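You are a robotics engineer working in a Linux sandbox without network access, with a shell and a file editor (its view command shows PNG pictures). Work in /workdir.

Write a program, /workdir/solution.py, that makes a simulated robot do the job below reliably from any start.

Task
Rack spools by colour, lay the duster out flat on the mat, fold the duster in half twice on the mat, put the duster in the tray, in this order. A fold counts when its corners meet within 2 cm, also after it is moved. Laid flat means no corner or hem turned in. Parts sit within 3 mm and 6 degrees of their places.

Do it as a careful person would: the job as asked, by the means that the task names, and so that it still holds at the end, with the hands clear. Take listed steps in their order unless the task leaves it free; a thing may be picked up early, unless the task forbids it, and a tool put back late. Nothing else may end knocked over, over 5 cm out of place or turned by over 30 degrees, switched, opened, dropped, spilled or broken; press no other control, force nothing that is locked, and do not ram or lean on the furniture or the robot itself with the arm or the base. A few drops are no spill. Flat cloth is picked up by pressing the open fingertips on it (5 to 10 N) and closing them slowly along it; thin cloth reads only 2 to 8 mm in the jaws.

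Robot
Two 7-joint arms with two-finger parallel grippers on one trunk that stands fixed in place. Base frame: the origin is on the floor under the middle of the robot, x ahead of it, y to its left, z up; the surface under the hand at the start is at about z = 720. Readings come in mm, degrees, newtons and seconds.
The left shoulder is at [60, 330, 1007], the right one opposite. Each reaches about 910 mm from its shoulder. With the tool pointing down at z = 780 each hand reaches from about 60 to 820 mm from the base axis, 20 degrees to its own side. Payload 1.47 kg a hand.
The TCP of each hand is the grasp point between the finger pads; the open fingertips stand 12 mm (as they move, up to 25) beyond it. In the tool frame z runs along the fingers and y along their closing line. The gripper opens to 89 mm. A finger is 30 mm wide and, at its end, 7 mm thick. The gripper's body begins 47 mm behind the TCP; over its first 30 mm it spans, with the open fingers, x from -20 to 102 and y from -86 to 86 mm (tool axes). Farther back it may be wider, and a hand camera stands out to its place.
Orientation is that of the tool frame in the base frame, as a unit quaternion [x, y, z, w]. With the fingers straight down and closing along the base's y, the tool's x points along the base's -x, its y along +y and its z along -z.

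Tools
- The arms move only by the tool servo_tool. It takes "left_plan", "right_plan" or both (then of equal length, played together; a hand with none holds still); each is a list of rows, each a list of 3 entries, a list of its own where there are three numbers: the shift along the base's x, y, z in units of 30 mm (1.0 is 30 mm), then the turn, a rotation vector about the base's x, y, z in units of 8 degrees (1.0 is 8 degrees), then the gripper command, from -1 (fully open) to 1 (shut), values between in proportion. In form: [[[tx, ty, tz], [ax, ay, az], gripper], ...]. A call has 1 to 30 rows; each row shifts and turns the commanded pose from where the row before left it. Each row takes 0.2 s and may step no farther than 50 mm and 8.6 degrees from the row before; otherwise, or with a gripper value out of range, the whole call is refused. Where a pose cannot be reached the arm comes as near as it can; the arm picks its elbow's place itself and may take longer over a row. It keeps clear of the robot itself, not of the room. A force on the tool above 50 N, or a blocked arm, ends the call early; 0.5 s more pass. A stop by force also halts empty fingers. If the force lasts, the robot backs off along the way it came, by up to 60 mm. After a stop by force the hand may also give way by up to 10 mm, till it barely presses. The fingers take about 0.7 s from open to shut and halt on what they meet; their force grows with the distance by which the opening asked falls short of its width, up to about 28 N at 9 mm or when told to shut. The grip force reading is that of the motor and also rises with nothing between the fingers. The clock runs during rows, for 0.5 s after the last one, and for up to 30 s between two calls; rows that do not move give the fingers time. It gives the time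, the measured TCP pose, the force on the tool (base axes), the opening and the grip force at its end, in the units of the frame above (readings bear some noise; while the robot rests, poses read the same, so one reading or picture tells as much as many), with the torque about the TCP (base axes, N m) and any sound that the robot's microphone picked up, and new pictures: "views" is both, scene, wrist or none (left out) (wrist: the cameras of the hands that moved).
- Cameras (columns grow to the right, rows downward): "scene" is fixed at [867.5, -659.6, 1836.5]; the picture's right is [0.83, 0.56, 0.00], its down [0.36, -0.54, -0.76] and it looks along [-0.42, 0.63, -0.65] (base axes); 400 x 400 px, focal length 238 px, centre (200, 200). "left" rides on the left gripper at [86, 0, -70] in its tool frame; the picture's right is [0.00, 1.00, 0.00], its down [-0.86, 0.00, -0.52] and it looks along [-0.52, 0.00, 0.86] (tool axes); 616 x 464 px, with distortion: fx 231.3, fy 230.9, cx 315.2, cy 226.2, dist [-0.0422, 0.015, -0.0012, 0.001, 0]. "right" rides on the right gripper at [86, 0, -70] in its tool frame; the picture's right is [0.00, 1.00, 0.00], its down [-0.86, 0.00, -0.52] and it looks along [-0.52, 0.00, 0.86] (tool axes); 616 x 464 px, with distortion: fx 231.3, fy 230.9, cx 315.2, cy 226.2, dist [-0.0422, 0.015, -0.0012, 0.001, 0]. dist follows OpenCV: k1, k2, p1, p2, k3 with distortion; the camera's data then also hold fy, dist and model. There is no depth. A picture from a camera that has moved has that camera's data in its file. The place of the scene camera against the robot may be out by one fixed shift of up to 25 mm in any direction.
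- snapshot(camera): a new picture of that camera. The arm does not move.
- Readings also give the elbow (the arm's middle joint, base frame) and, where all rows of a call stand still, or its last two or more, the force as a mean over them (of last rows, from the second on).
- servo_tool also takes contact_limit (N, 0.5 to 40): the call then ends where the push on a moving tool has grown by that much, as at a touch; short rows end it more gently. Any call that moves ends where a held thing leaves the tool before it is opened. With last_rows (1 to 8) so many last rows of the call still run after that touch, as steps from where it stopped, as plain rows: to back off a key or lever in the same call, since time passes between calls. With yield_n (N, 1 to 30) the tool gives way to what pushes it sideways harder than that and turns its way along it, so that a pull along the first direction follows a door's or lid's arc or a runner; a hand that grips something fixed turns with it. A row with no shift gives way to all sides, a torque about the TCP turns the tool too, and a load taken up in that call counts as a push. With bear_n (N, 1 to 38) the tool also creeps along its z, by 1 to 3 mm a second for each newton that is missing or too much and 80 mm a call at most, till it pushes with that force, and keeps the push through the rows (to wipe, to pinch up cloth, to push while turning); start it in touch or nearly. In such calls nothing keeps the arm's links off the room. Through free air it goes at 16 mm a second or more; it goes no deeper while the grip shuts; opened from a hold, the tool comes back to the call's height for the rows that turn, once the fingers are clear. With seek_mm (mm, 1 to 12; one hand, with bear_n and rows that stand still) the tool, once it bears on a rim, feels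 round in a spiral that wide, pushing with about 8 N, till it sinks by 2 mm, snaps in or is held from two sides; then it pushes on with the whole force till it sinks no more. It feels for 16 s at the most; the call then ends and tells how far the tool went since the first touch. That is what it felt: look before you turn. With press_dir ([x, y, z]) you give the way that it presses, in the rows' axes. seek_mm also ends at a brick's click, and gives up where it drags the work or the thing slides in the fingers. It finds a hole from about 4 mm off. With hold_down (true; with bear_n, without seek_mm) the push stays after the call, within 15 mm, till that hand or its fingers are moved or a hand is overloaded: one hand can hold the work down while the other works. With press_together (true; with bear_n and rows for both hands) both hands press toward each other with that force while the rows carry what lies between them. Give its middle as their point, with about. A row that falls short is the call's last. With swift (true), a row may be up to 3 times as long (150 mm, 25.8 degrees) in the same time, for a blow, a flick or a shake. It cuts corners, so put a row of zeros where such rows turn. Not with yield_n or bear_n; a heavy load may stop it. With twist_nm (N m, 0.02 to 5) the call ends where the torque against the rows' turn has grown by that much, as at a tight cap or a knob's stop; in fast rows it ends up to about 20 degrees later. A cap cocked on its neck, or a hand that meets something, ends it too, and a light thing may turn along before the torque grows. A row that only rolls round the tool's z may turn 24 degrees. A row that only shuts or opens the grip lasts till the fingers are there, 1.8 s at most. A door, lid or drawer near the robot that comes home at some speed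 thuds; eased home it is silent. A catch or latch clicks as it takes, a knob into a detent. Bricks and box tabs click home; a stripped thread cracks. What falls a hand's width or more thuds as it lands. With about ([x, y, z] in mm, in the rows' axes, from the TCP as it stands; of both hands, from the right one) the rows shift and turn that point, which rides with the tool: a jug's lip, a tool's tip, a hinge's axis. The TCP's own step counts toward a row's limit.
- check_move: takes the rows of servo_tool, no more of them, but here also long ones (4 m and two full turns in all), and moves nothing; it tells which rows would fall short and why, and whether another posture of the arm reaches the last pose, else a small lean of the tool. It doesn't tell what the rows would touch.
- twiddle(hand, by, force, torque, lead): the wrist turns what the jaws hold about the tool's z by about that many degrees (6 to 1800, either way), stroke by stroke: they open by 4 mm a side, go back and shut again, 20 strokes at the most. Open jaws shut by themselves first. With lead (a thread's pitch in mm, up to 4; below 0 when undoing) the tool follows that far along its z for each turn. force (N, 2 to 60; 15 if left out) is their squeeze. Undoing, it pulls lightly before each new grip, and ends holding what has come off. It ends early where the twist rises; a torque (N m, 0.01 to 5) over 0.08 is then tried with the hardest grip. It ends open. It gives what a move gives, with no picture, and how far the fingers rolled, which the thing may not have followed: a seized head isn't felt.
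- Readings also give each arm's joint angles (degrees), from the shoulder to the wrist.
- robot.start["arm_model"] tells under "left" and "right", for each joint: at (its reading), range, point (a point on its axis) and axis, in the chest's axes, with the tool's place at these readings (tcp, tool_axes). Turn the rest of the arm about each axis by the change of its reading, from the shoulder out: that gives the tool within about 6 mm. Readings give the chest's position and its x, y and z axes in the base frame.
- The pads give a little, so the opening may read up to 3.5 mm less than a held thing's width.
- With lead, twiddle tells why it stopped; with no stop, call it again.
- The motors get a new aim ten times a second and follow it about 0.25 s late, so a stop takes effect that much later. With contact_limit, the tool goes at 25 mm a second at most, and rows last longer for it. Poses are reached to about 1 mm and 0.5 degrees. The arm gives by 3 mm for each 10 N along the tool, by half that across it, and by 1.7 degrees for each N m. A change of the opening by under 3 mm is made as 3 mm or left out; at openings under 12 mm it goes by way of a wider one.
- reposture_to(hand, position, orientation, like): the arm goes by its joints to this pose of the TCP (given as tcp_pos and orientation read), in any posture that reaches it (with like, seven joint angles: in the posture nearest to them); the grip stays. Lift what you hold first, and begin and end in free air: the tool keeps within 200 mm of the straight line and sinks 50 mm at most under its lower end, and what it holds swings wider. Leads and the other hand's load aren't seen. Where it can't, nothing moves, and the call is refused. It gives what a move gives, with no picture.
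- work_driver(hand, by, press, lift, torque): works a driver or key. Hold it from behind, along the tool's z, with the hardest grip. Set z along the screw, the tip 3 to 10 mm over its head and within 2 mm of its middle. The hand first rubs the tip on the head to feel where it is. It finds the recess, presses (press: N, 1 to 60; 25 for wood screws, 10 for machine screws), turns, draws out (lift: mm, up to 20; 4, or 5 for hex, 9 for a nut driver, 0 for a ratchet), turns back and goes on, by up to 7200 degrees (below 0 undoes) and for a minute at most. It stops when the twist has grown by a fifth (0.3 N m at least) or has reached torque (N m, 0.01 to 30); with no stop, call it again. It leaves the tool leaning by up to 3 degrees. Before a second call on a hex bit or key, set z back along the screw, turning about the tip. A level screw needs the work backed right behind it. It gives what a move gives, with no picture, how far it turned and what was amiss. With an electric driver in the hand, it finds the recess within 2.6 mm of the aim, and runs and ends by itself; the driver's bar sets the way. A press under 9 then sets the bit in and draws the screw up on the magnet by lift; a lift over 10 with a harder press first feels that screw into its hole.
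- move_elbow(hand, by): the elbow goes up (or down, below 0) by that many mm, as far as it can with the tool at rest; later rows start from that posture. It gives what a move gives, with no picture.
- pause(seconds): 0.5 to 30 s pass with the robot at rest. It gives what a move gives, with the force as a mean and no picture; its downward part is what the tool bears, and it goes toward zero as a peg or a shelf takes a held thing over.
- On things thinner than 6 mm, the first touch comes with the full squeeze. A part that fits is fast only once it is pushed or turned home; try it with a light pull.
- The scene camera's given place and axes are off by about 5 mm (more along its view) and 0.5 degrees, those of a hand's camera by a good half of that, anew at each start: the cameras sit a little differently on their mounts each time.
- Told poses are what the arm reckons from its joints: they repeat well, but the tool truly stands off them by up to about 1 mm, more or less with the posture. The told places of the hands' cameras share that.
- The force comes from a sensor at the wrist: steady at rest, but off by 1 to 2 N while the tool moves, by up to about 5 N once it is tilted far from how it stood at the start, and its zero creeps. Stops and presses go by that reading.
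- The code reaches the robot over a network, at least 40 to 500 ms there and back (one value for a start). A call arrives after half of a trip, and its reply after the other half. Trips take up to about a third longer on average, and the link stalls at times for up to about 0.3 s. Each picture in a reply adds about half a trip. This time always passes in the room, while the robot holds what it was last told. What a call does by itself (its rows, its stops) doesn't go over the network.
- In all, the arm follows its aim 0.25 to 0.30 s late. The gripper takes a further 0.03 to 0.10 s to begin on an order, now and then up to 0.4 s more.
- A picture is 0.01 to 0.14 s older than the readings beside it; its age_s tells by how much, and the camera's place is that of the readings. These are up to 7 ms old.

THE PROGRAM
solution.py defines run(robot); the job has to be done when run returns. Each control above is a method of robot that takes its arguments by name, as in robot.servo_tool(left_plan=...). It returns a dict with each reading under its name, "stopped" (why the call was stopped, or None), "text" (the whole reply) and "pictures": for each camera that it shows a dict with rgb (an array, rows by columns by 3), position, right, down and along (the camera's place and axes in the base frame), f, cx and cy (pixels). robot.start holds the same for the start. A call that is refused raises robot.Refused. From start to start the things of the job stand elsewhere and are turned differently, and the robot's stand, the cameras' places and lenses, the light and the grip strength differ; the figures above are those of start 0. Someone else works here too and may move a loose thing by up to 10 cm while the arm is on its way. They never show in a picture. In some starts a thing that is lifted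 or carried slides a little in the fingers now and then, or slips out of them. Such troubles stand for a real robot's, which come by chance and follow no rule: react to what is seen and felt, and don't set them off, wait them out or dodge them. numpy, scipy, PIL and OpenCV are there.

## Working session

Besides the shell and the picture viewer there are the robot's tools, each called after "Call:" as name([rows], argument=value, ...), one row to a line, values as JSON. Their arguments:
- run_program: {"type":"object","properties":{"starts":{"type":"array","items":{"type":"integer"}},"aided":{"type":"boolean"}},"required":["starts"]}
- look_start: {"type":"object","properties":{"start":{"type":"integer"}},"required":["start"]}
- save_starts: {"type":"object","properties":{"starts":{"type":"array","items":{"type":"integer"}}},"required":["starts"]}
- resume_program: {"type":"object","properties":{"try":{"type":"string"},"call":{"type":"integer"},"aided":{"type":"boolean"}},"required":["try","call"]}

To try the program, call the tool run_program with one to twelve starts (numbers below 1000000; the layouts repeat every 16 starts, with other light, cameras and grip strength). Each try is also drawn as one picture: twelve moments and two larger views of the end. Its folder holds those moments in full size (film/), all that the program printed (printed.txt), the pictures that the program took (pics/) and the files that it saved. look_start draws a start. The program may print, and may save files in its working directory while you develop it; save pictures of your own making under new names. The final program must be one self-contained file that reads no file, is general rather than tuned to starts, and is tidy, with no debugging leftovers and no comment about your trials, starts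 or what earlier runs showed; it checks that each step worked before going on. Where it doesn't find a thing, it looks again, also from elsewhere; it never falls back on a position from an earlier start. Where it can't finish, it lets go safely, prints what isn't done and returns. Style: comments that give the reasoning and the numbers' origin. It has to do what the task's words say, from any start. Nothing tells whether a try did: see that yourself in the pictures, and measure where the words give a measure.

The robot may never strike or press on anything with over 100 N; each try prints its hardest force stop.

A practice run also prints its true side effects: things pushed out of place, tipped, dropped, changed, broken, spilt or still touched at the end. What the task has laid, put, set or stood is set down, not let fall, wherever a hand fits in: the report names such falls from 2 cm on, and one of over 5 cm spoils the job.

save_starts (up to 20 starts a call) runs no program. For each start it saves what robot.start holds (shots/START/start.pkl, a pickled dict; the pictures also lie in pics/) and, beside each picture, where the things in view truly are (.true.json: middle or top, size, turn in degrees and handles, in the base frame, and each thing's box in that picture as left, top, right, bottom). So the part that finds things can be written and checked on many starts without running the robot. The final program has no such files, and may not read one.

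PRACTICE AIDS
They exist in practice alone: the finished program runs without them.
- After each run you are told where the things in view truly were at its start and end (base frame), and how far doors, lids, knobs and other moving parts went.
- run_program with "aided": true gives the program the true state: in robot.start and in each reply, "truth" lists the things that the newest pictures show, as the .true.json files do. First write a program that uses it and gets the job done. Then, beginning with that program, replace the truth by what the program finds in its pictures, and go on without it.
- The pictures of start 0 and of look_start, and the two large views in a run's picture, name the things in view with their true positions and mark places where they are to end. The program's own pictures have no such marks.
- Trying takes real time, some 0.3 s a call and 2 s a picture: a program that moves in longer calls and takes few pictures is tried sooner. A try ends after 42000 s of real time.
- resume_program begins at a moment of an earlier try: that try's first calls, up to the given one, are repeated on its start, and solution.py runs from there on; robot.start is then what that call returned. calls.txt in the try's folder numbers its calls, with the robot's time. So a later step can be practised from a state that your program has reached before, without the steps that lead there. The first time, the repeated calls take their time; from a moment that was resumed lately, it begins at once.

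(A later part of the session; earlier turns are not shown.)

View /workdir/dev/v/d.png

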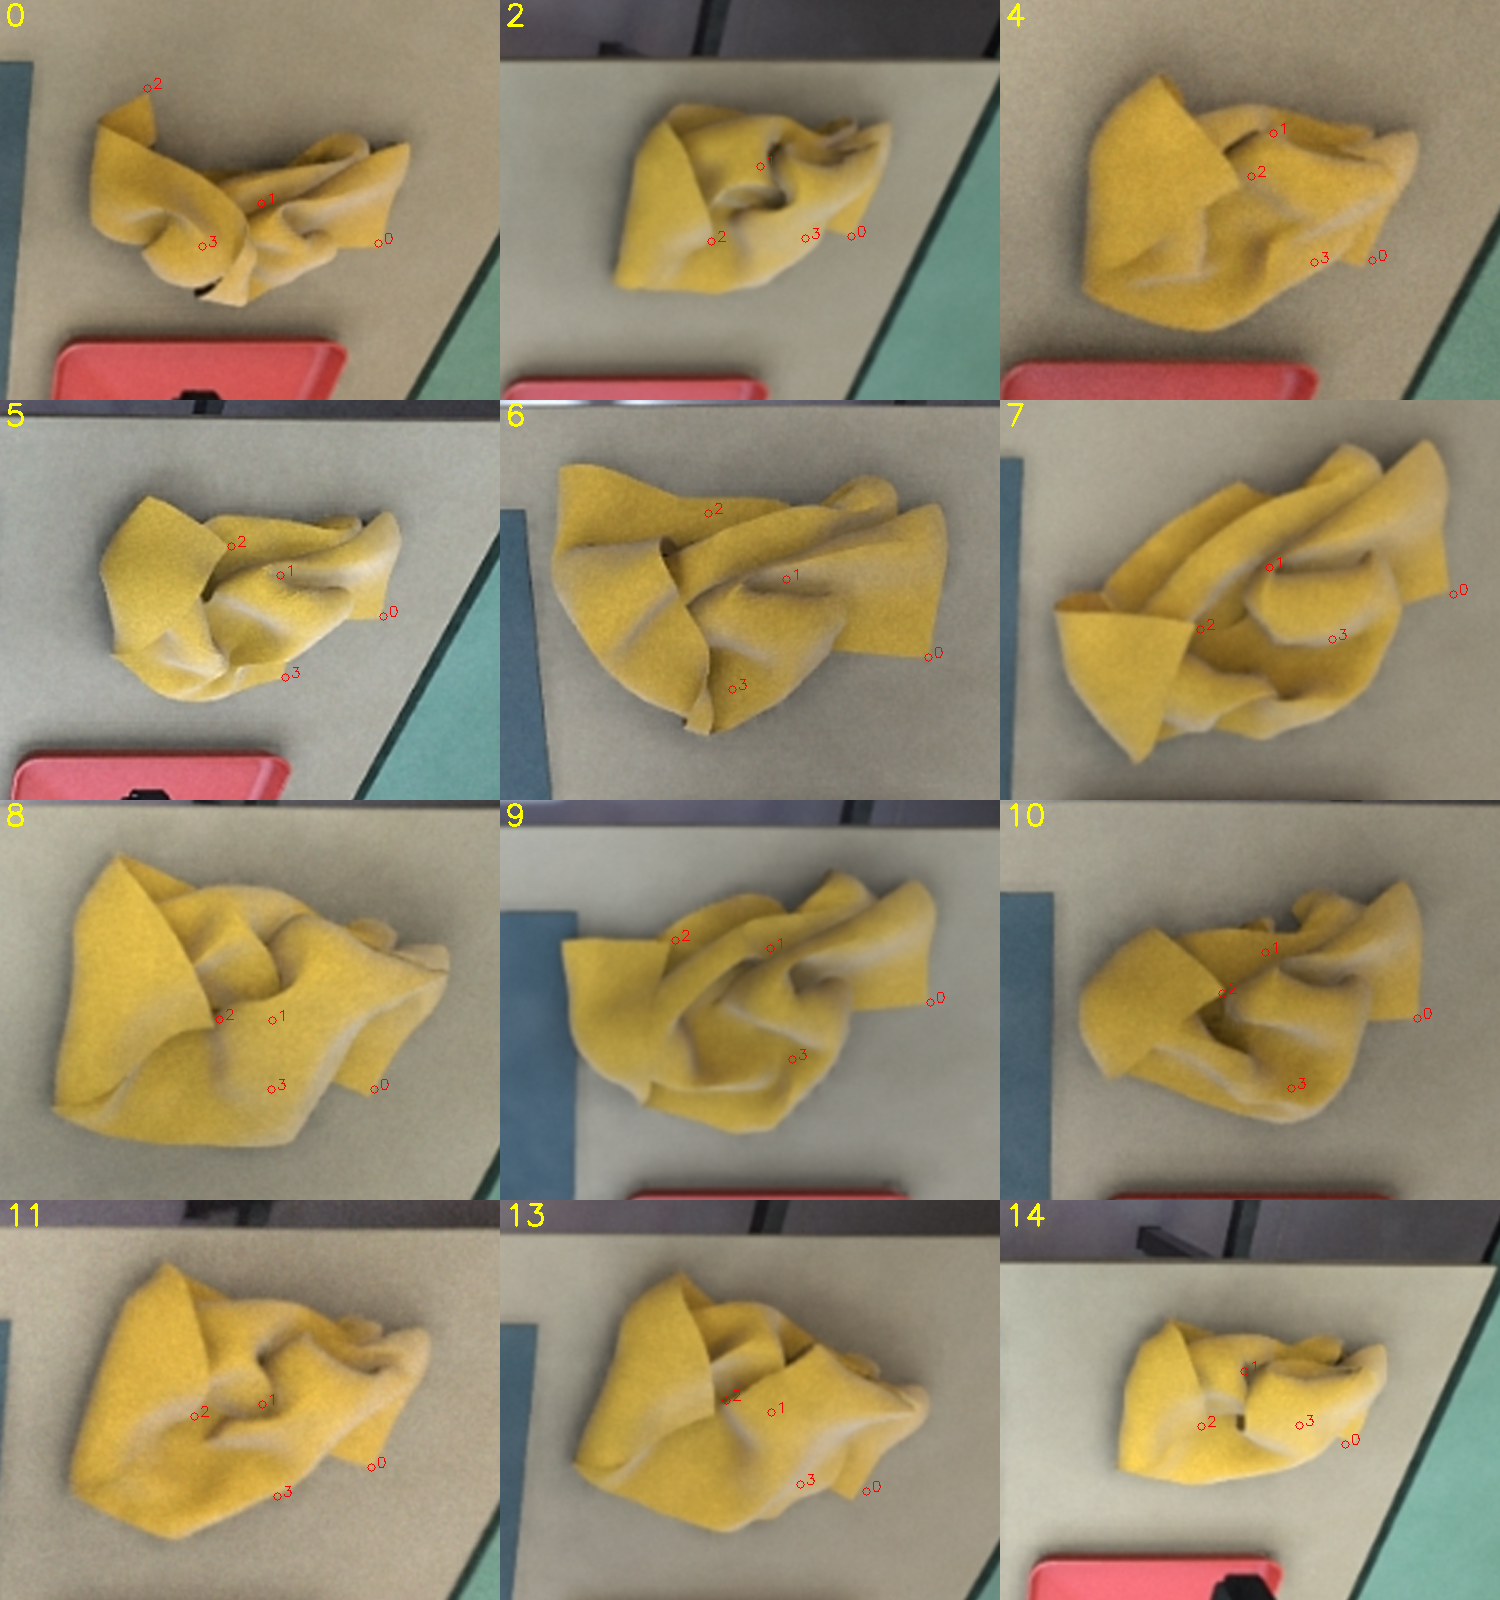

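View /workdir/dev/v/r.png

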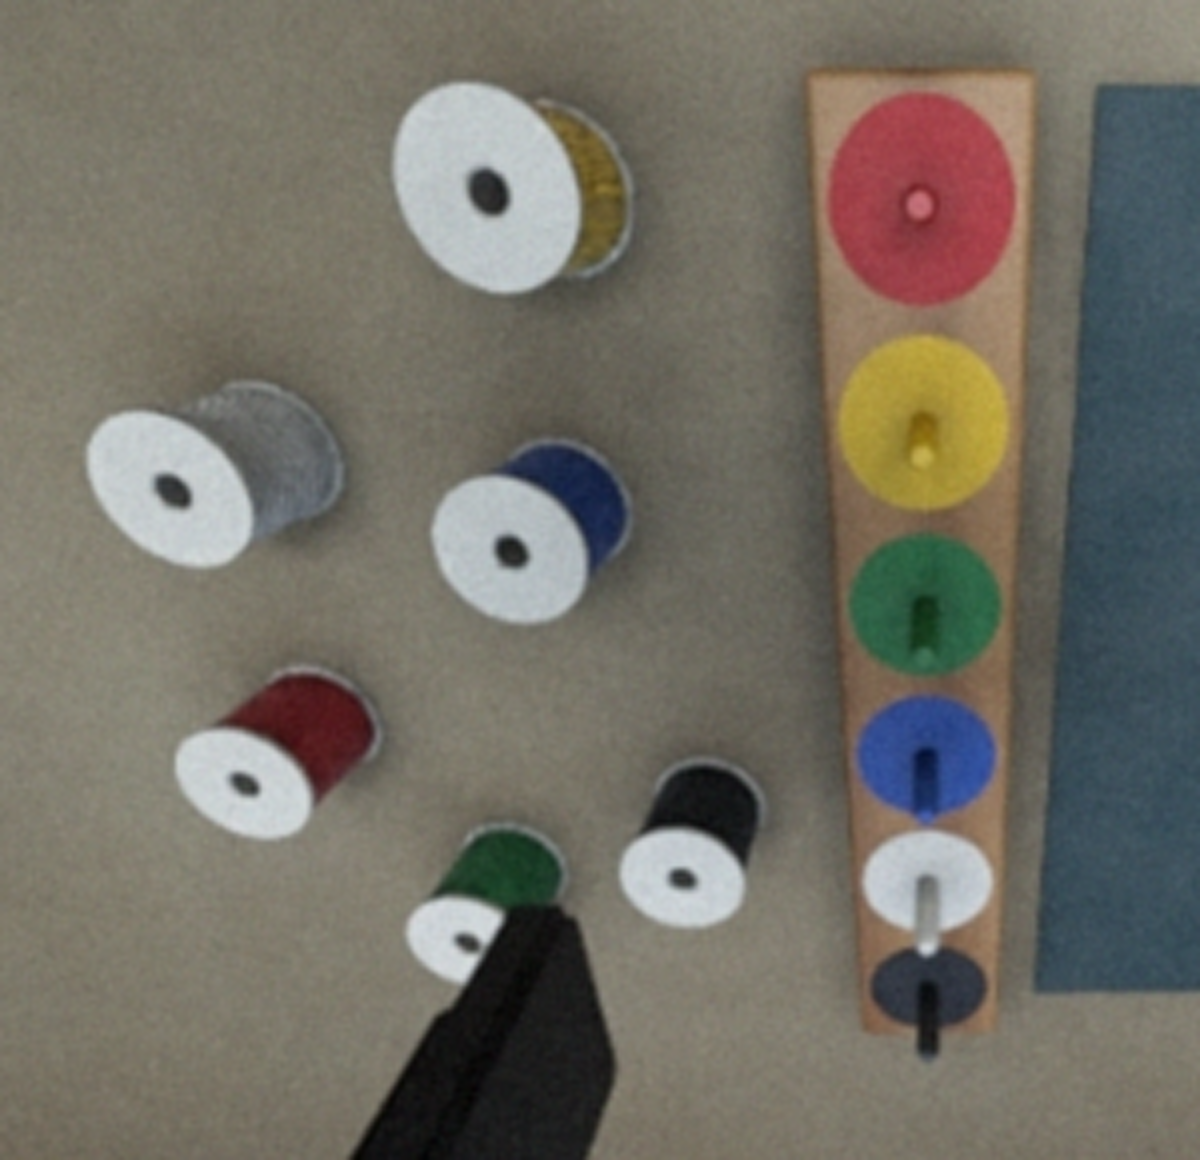

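```bash
cd /workdir; mkdir -p dev; cat > dev/base.py <<'EOF'
import time
import numpy as np
import cv2
from scipy.spatial.transform import Rotation as Rot

HANDS = ("left", "right")
DOWN = Rot.from_quat([0, 1, 0, 0])
UP = np.array([0.0, 0.0, 1.0])


def V(*a):
    return np.array(a, float)


def down(yaw=0.0, pitch=0.0, roll=0.0):
    """yaw: heading of the camera's look; pitch>0: fingers point along heading; roll about heading."""
    return Rot.from_euler("z", yaw, degrees=True) * Rot.from_euler("x", roll, degrees=True) * Rot.from_euler("y", -pitch, degrees=True) * DOWN


def gcmd(w):
    return float(np.clip(1 - 2 * w / 89.0, -1, 1))


class Bot:
    def __init__(self, robot):
        self.robot = robot
        self.last = robot.start
        self.width = {h: (89.0 if robot.start[h + "_grip_width"] > 85 else 0.0 if robot.start[h + "_grip_width"] < 12 else robot.start[h + "_grip_width"]) for h in HANDS}
        self.n = 0
        self.t0 = time.time()

    def pos(self, h):
        return np.array(self.last[h + "_tcp_pos"], float)

    def rot(self, h):
        return Rot.from_quat(self.last[h + "_orientation"])

    def call(self, name, **kw):
        self.last = getattr(self.robot, name)(**kw)
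        self.n += 1
        return self.last

    def say(self, tag, hands=HANDS):
        r = self.last
        s = f"[{self.n} t={r['t']:.1f} w={time.time()-self.t0:.0f}] {tag}"
        for h in hands:
            s += f" | {h[0]} {r[h+'_tcp_pos']} F{r[h+'_ft_force']} g{r[h+'_grip_width']}"
        print(s, r["stopped"] or "")

    def move(self, legs, step=40.0, turn=8.0, views="none", **kw):
        """legs: list of dict hand -> (pos|None, rot|None, width|None); optional 'rows'."""
        if isinstance(legs, dict):
            legs = [legs]
        hands = [h for h in HANDS if any(h in leg for leg in legs)]
        cur = {h: (self.pos(h), self.rot(h), self.width[h]) for h in hands}
        rows = {h: [] for h in hands}
        for leg in legs:
            d = {}
            n = leg.get("rows", 1)
            for h in hands:
                p0, r0, w0 = cur[h]
                p, r, w = (tuple(leg.get(h, ())) + (None,) * 3)[:3]
                p = p0 if p is None else np.array(p, float)
                r = r0 if r is None else r
                w = w0 if w is None else w
                dr = np.degrees((r * r0.inv()).as_rotvec())
                d[h] = (p - p0, dr, w0, w)
                n = max(n, int(np.ceil(np.linalg.norm(p - p0) / leg.get("step", step))), int(np.ceil(np.linalg.norm(dr) / turn)))
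                cur[h] = (p, r, w)
            for h in hands:
                dp, dr, w0, w = d[h]
                for i in range(n):
                    rows[h].append([(dp / n / 30).tolist(), (dr / n / 8).tolist(), gcmd(w0 + (w - w0) * (i + 1) / n)])
        total = len(rows[hands[0]])
        for i in range(0, total, 30):
            plan = {h + "_plan": rows[h][i:i + 30] for h in hands}
            r = self.call("servo_tool", views=views if i + 30 >= total else "none", **plan, **kw)
            for h in hands:
                self.width[h] = (1 - plan[h + "_plan"][-1][2]) * 44.5
            if r["stopped"]:
                break
        return r

    def snap(self, cam):
        r = self.robot.snapshot(camera=cam)
        self.n += 1
        self.seen = r
        return r["pictures"][cam]


def truth(r, name):
    t = r.get("truth")
    if isinstance(t, dict):
        t = t.get("things", t)
    return [x for x in (t or []) if x["name"] == name]
EOF
cat > dev/e1.py <<'EOF'
def run(robot):
    b = Bot(robot)
    print(type(robot.start["truth"]), str(robot.start["truth"])[:300])
    d = truth(robot.start, "duster")[0]
    mat = np.array(truth(robot.start, "mat")[0]["top"])
    c = np.array(d["own_corners"][0])
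    print(d)
    b.move({"left": (V(c[0]+10, c[1]-60, 900), down(0)), "right": (V(mat[0], mat[1]-250, 1000), down(0))}, views="wrist"); b.say("over")
    p = c + V(-15, -12, 0)
    b.move([{"left": (V(p[0], p[1], 800), down(45), 40)}, {"left": (V(p[0], p[1], 755),)}], views="wrist"); b.say("near")
    r = b.move({"left": (V(p[0], p[1], 730),)}, step=5, contact_limit=4); b.say("touch"); print(r["text"])
    r = b.move({"left": (None, None, None), "rows": 3}, bear_n=7); b.say("bear")
    r = b.move([{"left": (None, None, 0), "rows": 14}, {"left": (), "rows": 4}], bear_n=7, views="wrist"); b.say("shut"); print(r["text"])
    b.move({"left": (V(p[0], p[1], 800),)}, step=15, views="wrist"); b.say("lift"); print(truth(b.last, "duster"))
    b.move([{"left": (V(p[0], p[1]-80, 1000),)}, {"left": (V(mat[0]-30, mat[1]+80, 1200),), "right": (V(mat[0]-30, mat[1]-250, 1000), down(90, 55))}], step=30); b.say("lift")
    b.call("pause", seconds=2)
    b.snap("right"); print(truth(b.seen, "duster"))
    b.snap("scene"); b.snap("left")
    b.say("end"); print(b.last["text"])
EOF
cat > dev/mk.sh <<'EOF'
#!/bin/bash
cd /workdir/dev; cat "$@" > ../solution.py; python3 -m py_compile ../solution.py && echo built
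EOF
chmod +x dev/mk.sh; dev/mk.sh base.py e1.py
```

```text
built
```

Call:
run_program(starts=[0], aided=true)

```text
start 0: the program ran to its end; ended at 53 s after 11 calls; force stops 0; side effects: duster is still touched; picture: runs/002_start0/film.png
truly, at the start (base frame, mm): spool middle [555.0, -374.0, 746.0], turned -101.0 degrees; spool middle [434.0, -334.0, 746.0], turned -98.0 degrees; spool middle [573.0, -455.0, 746.0], turned 7.0 degrees; spool middle [548.0, -297.0, 746.0], turned 128.0 degrees; spool middle [487.0, -427.0, 746.0], turned 179.0 degrees; spool middle [679.0, -333.0, 746.0], turned 95.0 degrees; duster middle [516.0, 349.0, 737.0], its own corners [[547.0, 467.0, 721.0], [516.0, 372.0, 720.0], [438.0, 277.0, 721.0], [550.0, 338.0, 721.0]], 26% lying open; mat top [600.0, 25.0, 723.0], turned -90.0 degrees; duster tray top [730.0, 350.0, 724.0], turned -90.0 degrees; spool rack middle [605.0, -205.0, 749.0], turned -90.0 degrees
truly, at the end (base frame, mm): spool middle [555.0, -374.0, 746.0], turned -101.0 degrees; spool middle [434.0, -334.0, 746.0], turned -98.0 degrees; spool middle [573.0, -455.0, 746.0], turned 7.0 degrees; spool middle [548.0, -297.0, 746.0], turned 128.0 degrees; spool middle [487.0, -427.0, 746.0], turned 179.0 degrees; spool middle [679.0, -333.0, 746.0], turned 95.0 degrees; duster middle [530.0, 179.0, 947.0], its own corners [[563.0, 215.0, 1115.0], [511.0, 228.0, 894.0], [566.0, 106.0, 789.0], [491.0, 169.0, 881.0]], 14% lying open; mat top [600.0, 25.0, 723.0], turned -90.0 degrees; duster tray top [730.0, 350.0, 724.0], turned -90.0 degrees; spool rack middle [605.0, -205.0, 749.0], turned -90.0 degrees
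orce: [-0.17, -0.51, 7.06]
left_ft_torque: [-0.05, -0.02, 0.0]
left_grip_width: 2.4
left_finger_force: 9.8
left_joint angles: [118.5, -37.1, -132.9, 121.5, -43.8, 39.8, -119.4]
left_elbow: [191.9, 491.9, 1219.1]
right_tcp_pos: [599.8, -225.1, 999.8]
right_orientation: [0.0, 1.0, 0.0, 0.001]
right_ft_force: [0.4, 0.1, -0.1]
right_mean force: [0.22, 0.08, 0.04]
right_ft_torque: [-0.02, 0.06, -0.01]
right_grip_width: 88.9
right_finger_force: 0.1
right_joint angles: [38.9, 16.6, -32.4, 93.4, 9.2, 72.6, -175.2]
right_elbow: [176.1, -273.0, 1275.1]
left joints allow a turn about the tool's z of: [70.0, -320.0]
chest position: [-0.2, -0.1, 1007.2]
chest axes: [[1.0, 0.0, 0.0001], [0.0, 1.0, 0.0001], [-0.0001, -0.0001, 1.0]]
[6 t=44.5 w=105] lift | l [529.4, 454.9, 796.5] F[-0.1, 0.1, -0.4] g2.4 | r [599.8, -225.1, 999.7] F[0.1, 0.3, 0.1] g88.9 
[{'name': 'duster', 'centre': [516.0, 351.0, 741.0], 'corners': [[480.0, 443.0, 772.0], [456.0, 248.0, 721.0], [523.0, 253.0, 738.0], [537.0, 462.0, 789.0]], 'top_z': 795.0, 'own_corners': [[537.0, 462.0, 789.0], [515.0, 375.0, 721.0], [438.0, 276.0, 721.0], [552.0, 339.0, 721.0]], 'lies_open': 0.26}]
[7 t=49.8 w=122] lift | l [555.4, 208.1, 1122.4] F[-0.1, 0.1, -0.2] g2.4 | r [582.2, -224.5, 999.2] F[0.2, 0.0, -0.4] g88.9 
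[{'name': 'duster', 'centre': [530.0, 179.0, 947.0], 'corners': [[497.0, 231.0, 925.0], [459.0, 157.0, 864.0], [565.0, 104.0, 789.0], [592.0, 160.0, 841.0]], 'top_z': 1115.0, 'own_corners': [[563.0, 215.0, 1115.0], [510.0, 227.0, 893.0], [565.0, 104.0, 789.0], [489.0, 169.0, 881.0]], 'lies_open': 0.14}]
[11 t=52.4 w=133] end | l [555.4, 208.1, 1122.4] F[-0.1, 0.1, -0.3] g2.4 | r [582.2, -224.5, 999.2] F[0.1, 0.1, -0.4] g88.9 
t: 52.4
left_tcp_pos: [555.4, 208.1, 1122.4]
left_orientation: [-0.383, 0.924, 0.002, -0.001]
left_ft_force: [-0.1, 0.1, -0.3]
left_mean force: [-0.07, 0.08, -0.27]
left_ft_torque: [-0.01, -0.01, 0.0]
left_grip_width: 2.4
left_finger_force: 9.0
left_joint angles: [72.1, 19.3, -73.0, 81.0, 18.4, 93.1, -134.0]
left_elbow: [142.0, 239.0, 1278.1]
right_tcp_pos: [582.2, -224.5, 999.2]
right_orientation: [-0.389, 0.875, 0.202, 0.205]
right_ft_force: [0.1, 0.1, -0.4]
right_mean force: [0.13, 0.08, -0.37]
right_ft_torque: [0.02, 0.01, 0.0]
right_grip_width: 88.9
right_finger_force: 0.1
right_joint angles: [-56.1, 107.6, 127.1, 112.0, -83.7, 98.3, -175.1]
right_elbow: [256.0, -547.0, 948.1]
chest position: [-0.1, -0.0, 1007.2]
chest axes: [[1.0, 0.0, 0.0], [0.0, 1.0, 0.0], [0.0, 0.0, 1.0]]
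```

```bash
cd /workdir; ls -R runs/002_start0 | head -50; cat runs/002_start0/calls.txt | cut -c1-200; grep -E "^\[[0-9]" runs/002_start0/printed.txt | cut -c1-220; cat runs/002_start0/pics/*1_left.json
cat > dev/mont.py <<'EOF'
import sys,cv2,numpy as np,glob,os
# mont.py out cols scale files...
out,cols,sc=sys.argv[1],int(sys.argv[2]),float(sys.argv[3])
fs=sys.argv[4:]
W,H=int(616*sc),int(464*sc)
t=[]
for f in fs:
    im=cv2.imread(f); k=min(W/im.shape[1],H/im.shape[0]); im=cv2.resize(im,None,fx=k,fy=k,interpolation=cv2.INTER_AREA if k<1 else cv2.INTER_CUBIC)
    c=np.zeros((H,W,3),np.uint8); c[:min(H,im.shape[0]),:min(W,im.shape[1])]=im[:H,:W]
    p=f.split('/')
    cv2.putText(c,(p[1][:14]+' ' if len(p)>2 else '')+os.path.basename(f)[:-4],(3,H-6),0,.45,(0,255,255),1); t.append(c)
while len(t)%cols: t.append(np.zeros((H,W,3),np.uint8))
cv2.imwrite('/workdir/dev/v/'+out+'.png',np.vstack([np.hstack(t[i:i+cols]) for i in range(0,len(t),cols)]))
EOF
python3 dev/mont.py a 3 0.85 $(ls runs/002_start0/pics/*.png | grep -v 000_)
```

```text
runs/002_start0:
calls.txt
film
film.png
pics
printed.txt
solution.py

runs/002_start0/film:
00_0s.png
01_0s.png
02_6s.png
03_6s.png
04_43s.png
05_43s.png
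06_50s.png
07_50s.png
08_53s.png
09_53s.png
10_53s.png
11_53s.png

runs/002_start0/pics:
000_left.json
000_left.png
000_right.json
000_right.png
000_scene.json
000_scene.png
001_left.json
001_left.png
001_right.json
001_right.png
002_left.json
002_left.png
006_left.json
006_left.png
008_left.json
008_left.png
012_right.json
012_right.png
013_scene.json
013_scene.png
014_left.json
014_left.png
1 3.3 s servo_tool
2 5.8 s servo_tool
3 7.4 s servo_tool
4 8.8 s servo_tool
5 42.9 s servo_tool
6 44.5 s servo_tool
7 49.8 s servo_tool
8 52.4 s pause
9 52.6 s snapshot
10 52.9 s snapshot
11 53.1 s snapshot
[1 t=3.3 w=3] over | l [557.6, 406.4, 899.9] F[0.2, -0.4, 0.4] g88.9 | r [600.1, -225.3, 1000.3] F[0.1, 0.0, 0.2] g88.9 
[2 t=5.8 w=5] near | l [531.7, 454.2, 755.0] F[-0.1, 0.0, 0.1] g40.2 | r [599.9, -225.0, 999.8] F[0.1, 0.1, -0.1] g88.9 
[3 t=7.4 w=8] touch | l [531.9, 455.3, 745.5] F[0.0, 0.2, 1.2] g40.2 | r [599.9, -225.0, 999.8] F[0.0, 0.1, 0.1] g88.9 stopped in row 4 (left hand): the force on the tool changed by as much as was asked; the commanded po
[4 t=8.8 w=10] bear | l [532.8, 455.0, 744.8] F[-0.2, -0.5, 6.0] g40.2 | r [599.8, -225.1, 999.8] F[0.2, 0.1, 0.1] g88.9 
[5 t=42.9 w=100] shut | l [533.5, 455.3, 746.0] F[-0.3, -0.6, 5.9] g2.4 | r [599.8, -225.1, 999.8] F[0.4, 0.1, -0.1] g88.9 
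[6 t=44.5 w=105] lift | l [529.4, 454.9, 796.5] F[-0.1, 0.1, -0.4] g2.4 | r [599.8, -225.1, 999.7] F[0.1, 0.3, 0.1] g88.9 
[7 t=49.8 w=122] lift | l [555.4, 208.1, 1122.4] F[-0.1, 0.1, -0.2] g2.4 | r [582.2, -224.5, 999.2] F[0.2, 0.0, -0.4] g88.9 
[11 t=52.4 w=133] end | l [555.4, 208.1, 1122.4] F[-0.1, 0.1, -0.3] g2.4 | r [582.2, -224.5, 999.2] F[0.1, 0.1, -0.4] g88.9 
{"position": [471.8, 406.3, 970.4], "right": [0.0004, 1.0, -0.001], "down": [0.8559, 0.0001, 0.5171], "along": [0.5171, -0.0011, -0.8559], "f": 231.3, "cx": 315.2, "cy": 226.2, "fy": 230.9, "dist": [-0.0422, 0.015, -0.0012, 0.001, 0], "model": "radial", "age_s": 0.063}
```

View /workdir/dev/v/a.png

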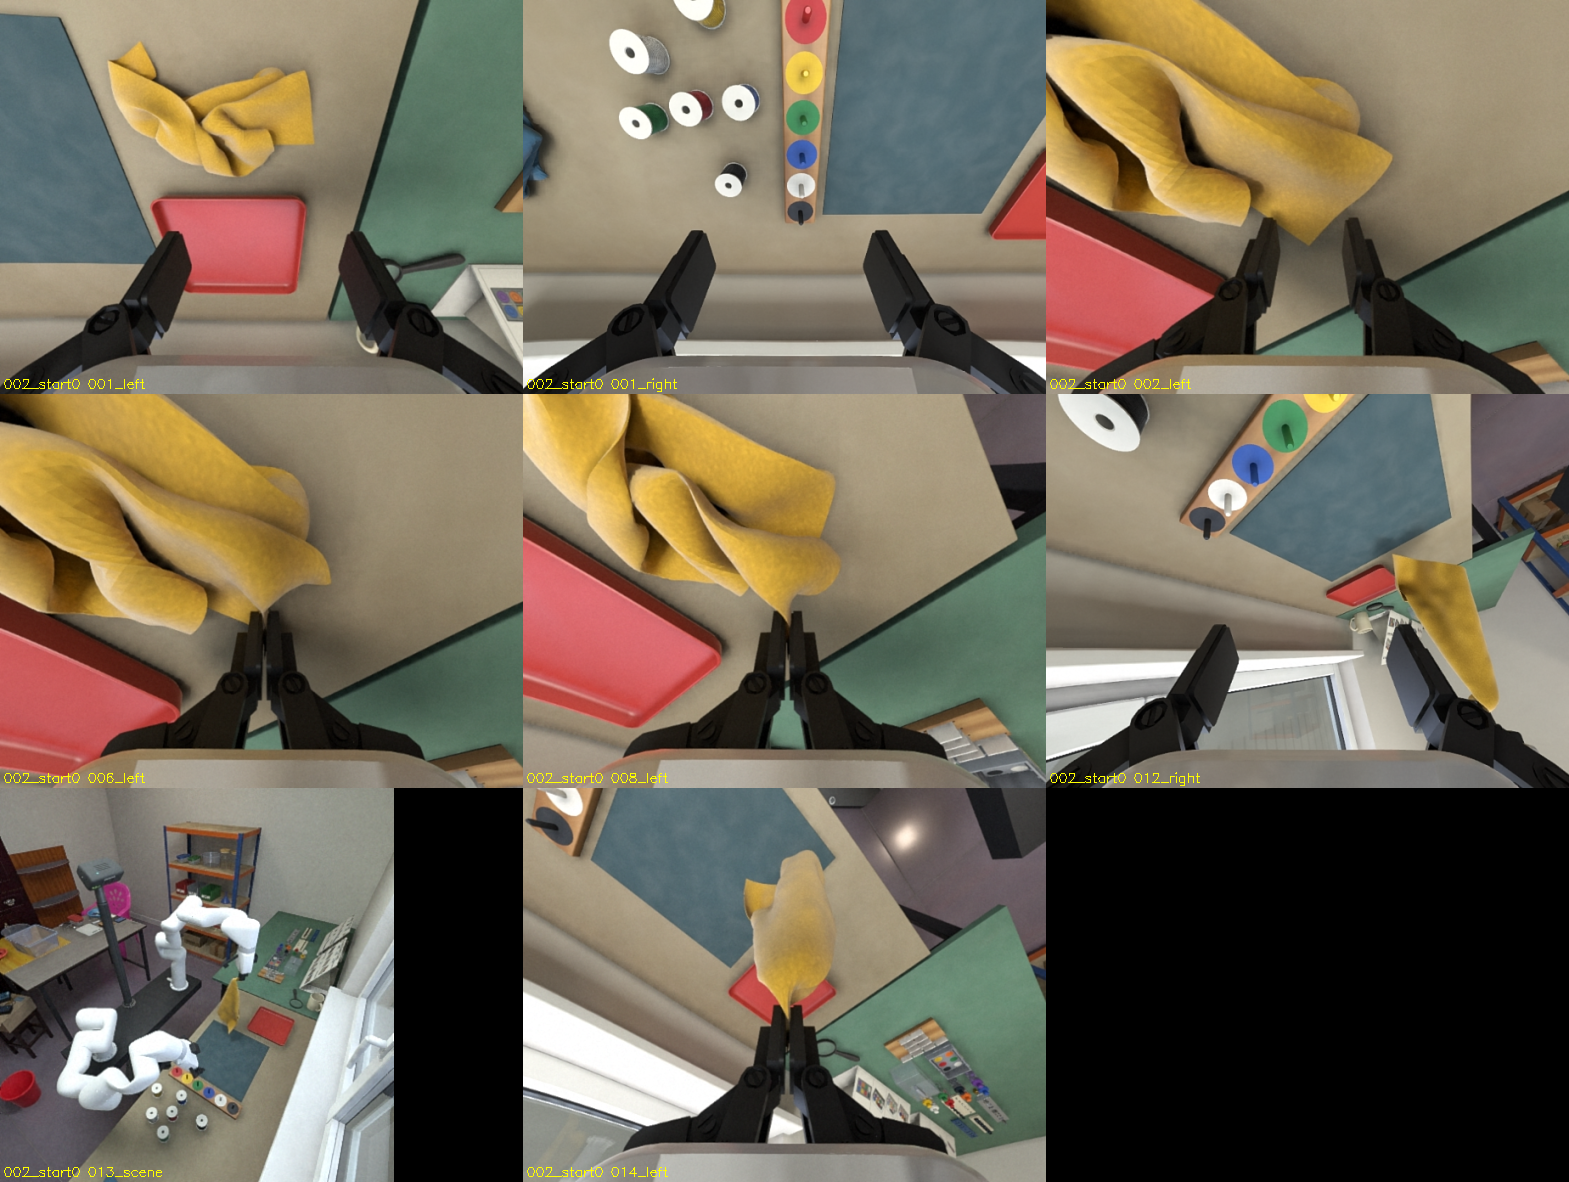

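```bash
cd /workdir; grep -vE "^(left_|right_|chest|t:|\[)" runs/002_start0/printed.txt | cut -c1-600
cat > dev/base.py <<'EOF'
import time
import numpy as np
import cv2
from scipy.spatial.transform import Rotation as Rot

HANDS = ("left", "right")
DOWN = Rot.from_quat([0, 1, 0, 0])
UP = np.array([0.0, 0.0, 1.0])
SHOULDER = {"left": np.array([60.0, 330.0, 1007.0]), "right": np.array([60.0, -330.0, 1007.0])}


def V(*a):
    return np.array(a, float)


def unit(v):
    return np.asarray(v, float) / (np.linalg.norm(v) + 1e-12)


def heading(v):
    return float(np.degrees(np.arctan2(v[1], v[0])))


def direction(deg):
    return V(np.cos(np.radians(deg)), np.sin(np.radians(deg)))


def attitude(yaw, lean=(0, 0)):
    """yaw: heading of the camera's look; lean: xy vector, the way (and degrees) the fingertips swing out."""
    return Rot.from_rotvec([lean[1], -lean[0], 0], degrees=True) * Rot.from_euler("z", yaw, degrees=True) * DOWN


def split_attitude(r):
    z = r.apply([0, 0, 1])
    lean = unit(z[:2]) * np.degrees(np.arccos(np.clip(-z[2], -1, 1)))
    x = (Rot.from_rotvec([lean[1], -lean[0], 0], degrees=True).inv() * r).apply([-1, 0, 0])
    return heading(x), lean


def gcmd(w):
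    return float(np.clip(1 - 2 * w / 89.0, -1, 1))


def wind(h, yaw, p):
    """The yaw's value within the one turn that the last joint allows."""
    az = heading(np.asarray(p[:2]) - SHOULDER[h][:2])
    rel = (yaw - az) % 360
    return az + rel - (0 if h == "left" else 360)


class Bot:
    def __init__(self, robot):
        self.robot = robot
        self.last = self.seen = robot.start
        self.width = {h: (89.0 if robot.start[h + "_grip_width"] > 85 else 0.0 if robot.start[h + "_grip_width"] < 12 else robot.start[h + "_grip_width"]) for h in HANDS}
        self.n = 0
        self.t0 = time.time()

    def pos(self, h):
        return np.array(self.last[h + "_tcp_pos"], float)

    def rot(self, h):
        return Rot.from_quat(self.last[h + "_orientation"])

    def att(self, h):
        yaw, lean = split_attitude(self.rot(h))
        az = heading(self.pos(h)[:2] - SHOULDER[h][:2])
        j7 = self.last[h + "_joint angles"][6]
        guess = az + (180 + j7) * (1 if h == "left" else -1)
        return yaw + 360 * round((guess - yaw) / 360), lean

    def call(self, name, **kw):
        self.last = getattr(self.robot, name)(**kw)
        self.n += 1
        if self.last.get("pictures"):
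            self.seen = self.last
        extra = [l for l in self.last["text"].split("\n") if not l.startswith(("left_", "right_", "chest", "t:", "left joints", "right joints"))]
        if extra and "as much as was asked" not in extra[0]:
            print("   !", self.n, " ".join(extra)[:400])
        return self.last

    def say(self, tag, hands=HANDS):
        r = self.last
        s = f"[{self.n} t={r['t']:.1f} w={time.time()-self.t0:.0f}] {tag}"
        for h in hands:
            y, l = self.att(h)
            s += f" | {h[0]} {r[h+'_tcp_pos']} y{y:.0f} l{l[0]:.0f},{l[1]:.0f} F{r[h+'_ft_force']} g{r[h+'_grip_width']}"
        print(s)

    def move(self, legs, step=40.0, turn=8.0, views="none", **kw):
        """legs: list of dict hand -> dict(p, yaw, lean, w); optional 'rows', 'step'."""
        if isinstance(legs, dict):
            legs = [legs]
        hands = [h for h in HANDS if any(h in leg for leg in legs)]
        cur = {}
        for h in hands:
            yaw, lean = self.att(h)
            cur[h] = np.r_[self.pos(h), yaw, lean, self.width[h]]
        rows = {h: [] for h in hands}
        for leg in legs:
            goal = {}
            n = leg.get("rows", 1)
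            for h in hands:
                g, d = cur[h].copy(), leg.get(h, {})
                if "p" in d: g[:3] = d["p"]
                if "z" in d: g[2] = d["z"]
                if "d" in d: g[:3] += d["d"]
                if "yaw" in d: g[3] = d["yaw"]
                if "lean" in d: g[4:6] = d["lean"]
                if "w" in d: g[6] = d["w"]
                goal[h] = g
                e = g - cur[h]
                n = max(n, int(np.ceil(np.linalg.norm(e[:3]) / leg.get("step", step))), int(np.ceil((abs(e[3]) + np.linalg.norm(e[4:6])) / turn)))
            for h in hands:
                a = cur[h]
                for i in range(1, n + 1):
                    c = cur[h] + (goal[h] - cur[h]) * i / n
                    dr = (attitude(c[3], c[4:6]) * attitude(a[3], a[4:6]).inv()).as_rotvec(degrees=True)
                    rows[h].append([((c - a)[:3] / 30).tolist(), (dr / 8).tolist(), gcmd(c[6])])
                    a = c
                cur[h] = goal[h]
        total = len(rows[hands[0]])
        for i in range(0, total, 30):
            plan = {h + "_plan": rows[h][i:i + 30] for h in hands}
            r = self.call("servo_tool", views=views if i + 30 >= total else "none", **plan, **kw)
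            for h in hands:
                self.width[h] = (1 - plan[h + "_plan"][-1][2]) * 44.5
            if r["stopped"]:
                break
        return r

    def snap(self, cam):
        return self.call("snapshot", camera=cam)["pictures"][cam]


def truth(r, name):
    return [x for x in (r.get("truth") or []) if x["name"] == name]


def corners(b, tag="", cam="scene"):
    if cam:
        b.snap(cam)
    d = truth(b.seen, "duster")
    if not d:
        print("   no duster in view"); return None
    d = d[0]
    print("   C", tag, [[int(v) for v in c] for c in d["own_corners"]], "top", d["top_z"], "open", d["lies_open"])
    return np.array(d["own_corners"])
EOF
cat > dev/e2.py <<'EOF'
def run(robot):
    b = Bot(robot)
    d = truth(robot.start, "duster")[0]
    mat = np.array(truth(robot.start, "mat")[0]["top"])
    c = np.array(d["own_corners"][0])
    L, R = "left", "right"
    diag = direction(225 + 15)
    yaw = 150
    p = c[:2] + diag * 24
    b.move({L: dict(p=V(*p, 900), yaw=yaw, w=44), R: dict(p=V(mat[0]-50, mat[1]-330, 1000), yaw=-270, lean=(0, 30))}, step=100, turn=20, swift=True); b.say("over")
    b.move({L: dict(z=752)}, views="wrist"); b.say("near", [L])
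    b.move({L: dict(z=735)}, step=5, contact_limit=4); b.say("touch", [L])
    b.move([{L: {}, "rows": 2}, {L: dict(w=0), "rows": 2}], bear_n=7, views="wrist"); b.say("shut", [L])
    b.move({L: dict(z=800)}, step=15, views="wrist"); b.say("lift", [L])
    A = mat[:2] + V(-125, 125); C = mat[:2] + V(125, -125)
    b.move([{L: dict(p=V(p[0]-30, p[1]-80, 1000))}, {L: dict(p=V(mat[0]-20, mat[1]+40, 1110), yaw=45), R: {}}], step=30); b.say("lift")
    b.call("pause", seconds=1)
    corners(b, "hang"); b.snap(R); b.snap(L)
    b.move([{L: dict(p=V(mat[0]+10, mat[1]-10, 1060))}, {L: dict(p=V(*(A + V(90, -90)), 900))}], step=15); b.say("half", [L])
    corners(b, "half", R)
    b.move([{L: dict(p=V(*(A + V(20, -20)), 770))}, {L: dict(p=V(*A, 752))}], step=15); b.say("down", [L])
    corners(b, "down", R)
    b.move([{L: dict(w=40)}, {L: dict(z=950)}], step=30); b.say("up", [L])
    b.move([{L: dict(p=V(mat[0]-20, mat[1], 1000), yaw=0, w=89)}], views="wrist")
    corners(b, "end", None)
EOF
dev/mk.sh base.py e2.py
```

```text
<class 'list'> [{'name': 'spool', 'centre': [555.0, -374.0, 746.0], 'size': [45.0, 45.0, 52.0], 'yaw': -101.0, 'tilt': 0, 'foot_top_z': [720.0, 772.0]}, {'name': 'spool', 'centre': [434.0, -334.0, 746.0], 'size': [45.0, 45.0, 52.0], 'yaw': -98.0, 'tilt': 0, 'foot_top_z': [720.0, 772.0]}, {'name': 'spool', 'centre'
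{'name': 'duster', 'centre': [516.0, 349.0, 737.0], 'corners': [[466.0, 445.0, 730.0], [454.0, 248.0, 721.0], [522.0, 251.0, 737.0], [547.0, 467.0, 721.0]], 'top_z': 771.0, 'own_corners': [[547.0, 467.0, 721.0], [516.0, 372.0, 720.0], [438.0, 277.0, 721.0], [550.0, 338.0, 721.0]], 'lies_open': 0.26}
left joints allow a turn about the tool's z of: [70.0, -320.0]
stopped in row 4 (left hand): the force on the tool changed by as much as was asked; the commanded pose now lies on the row's line, as far along as the tool got
left joints allow a turn about the tool's z of: [70.0, -320.0]
built
```

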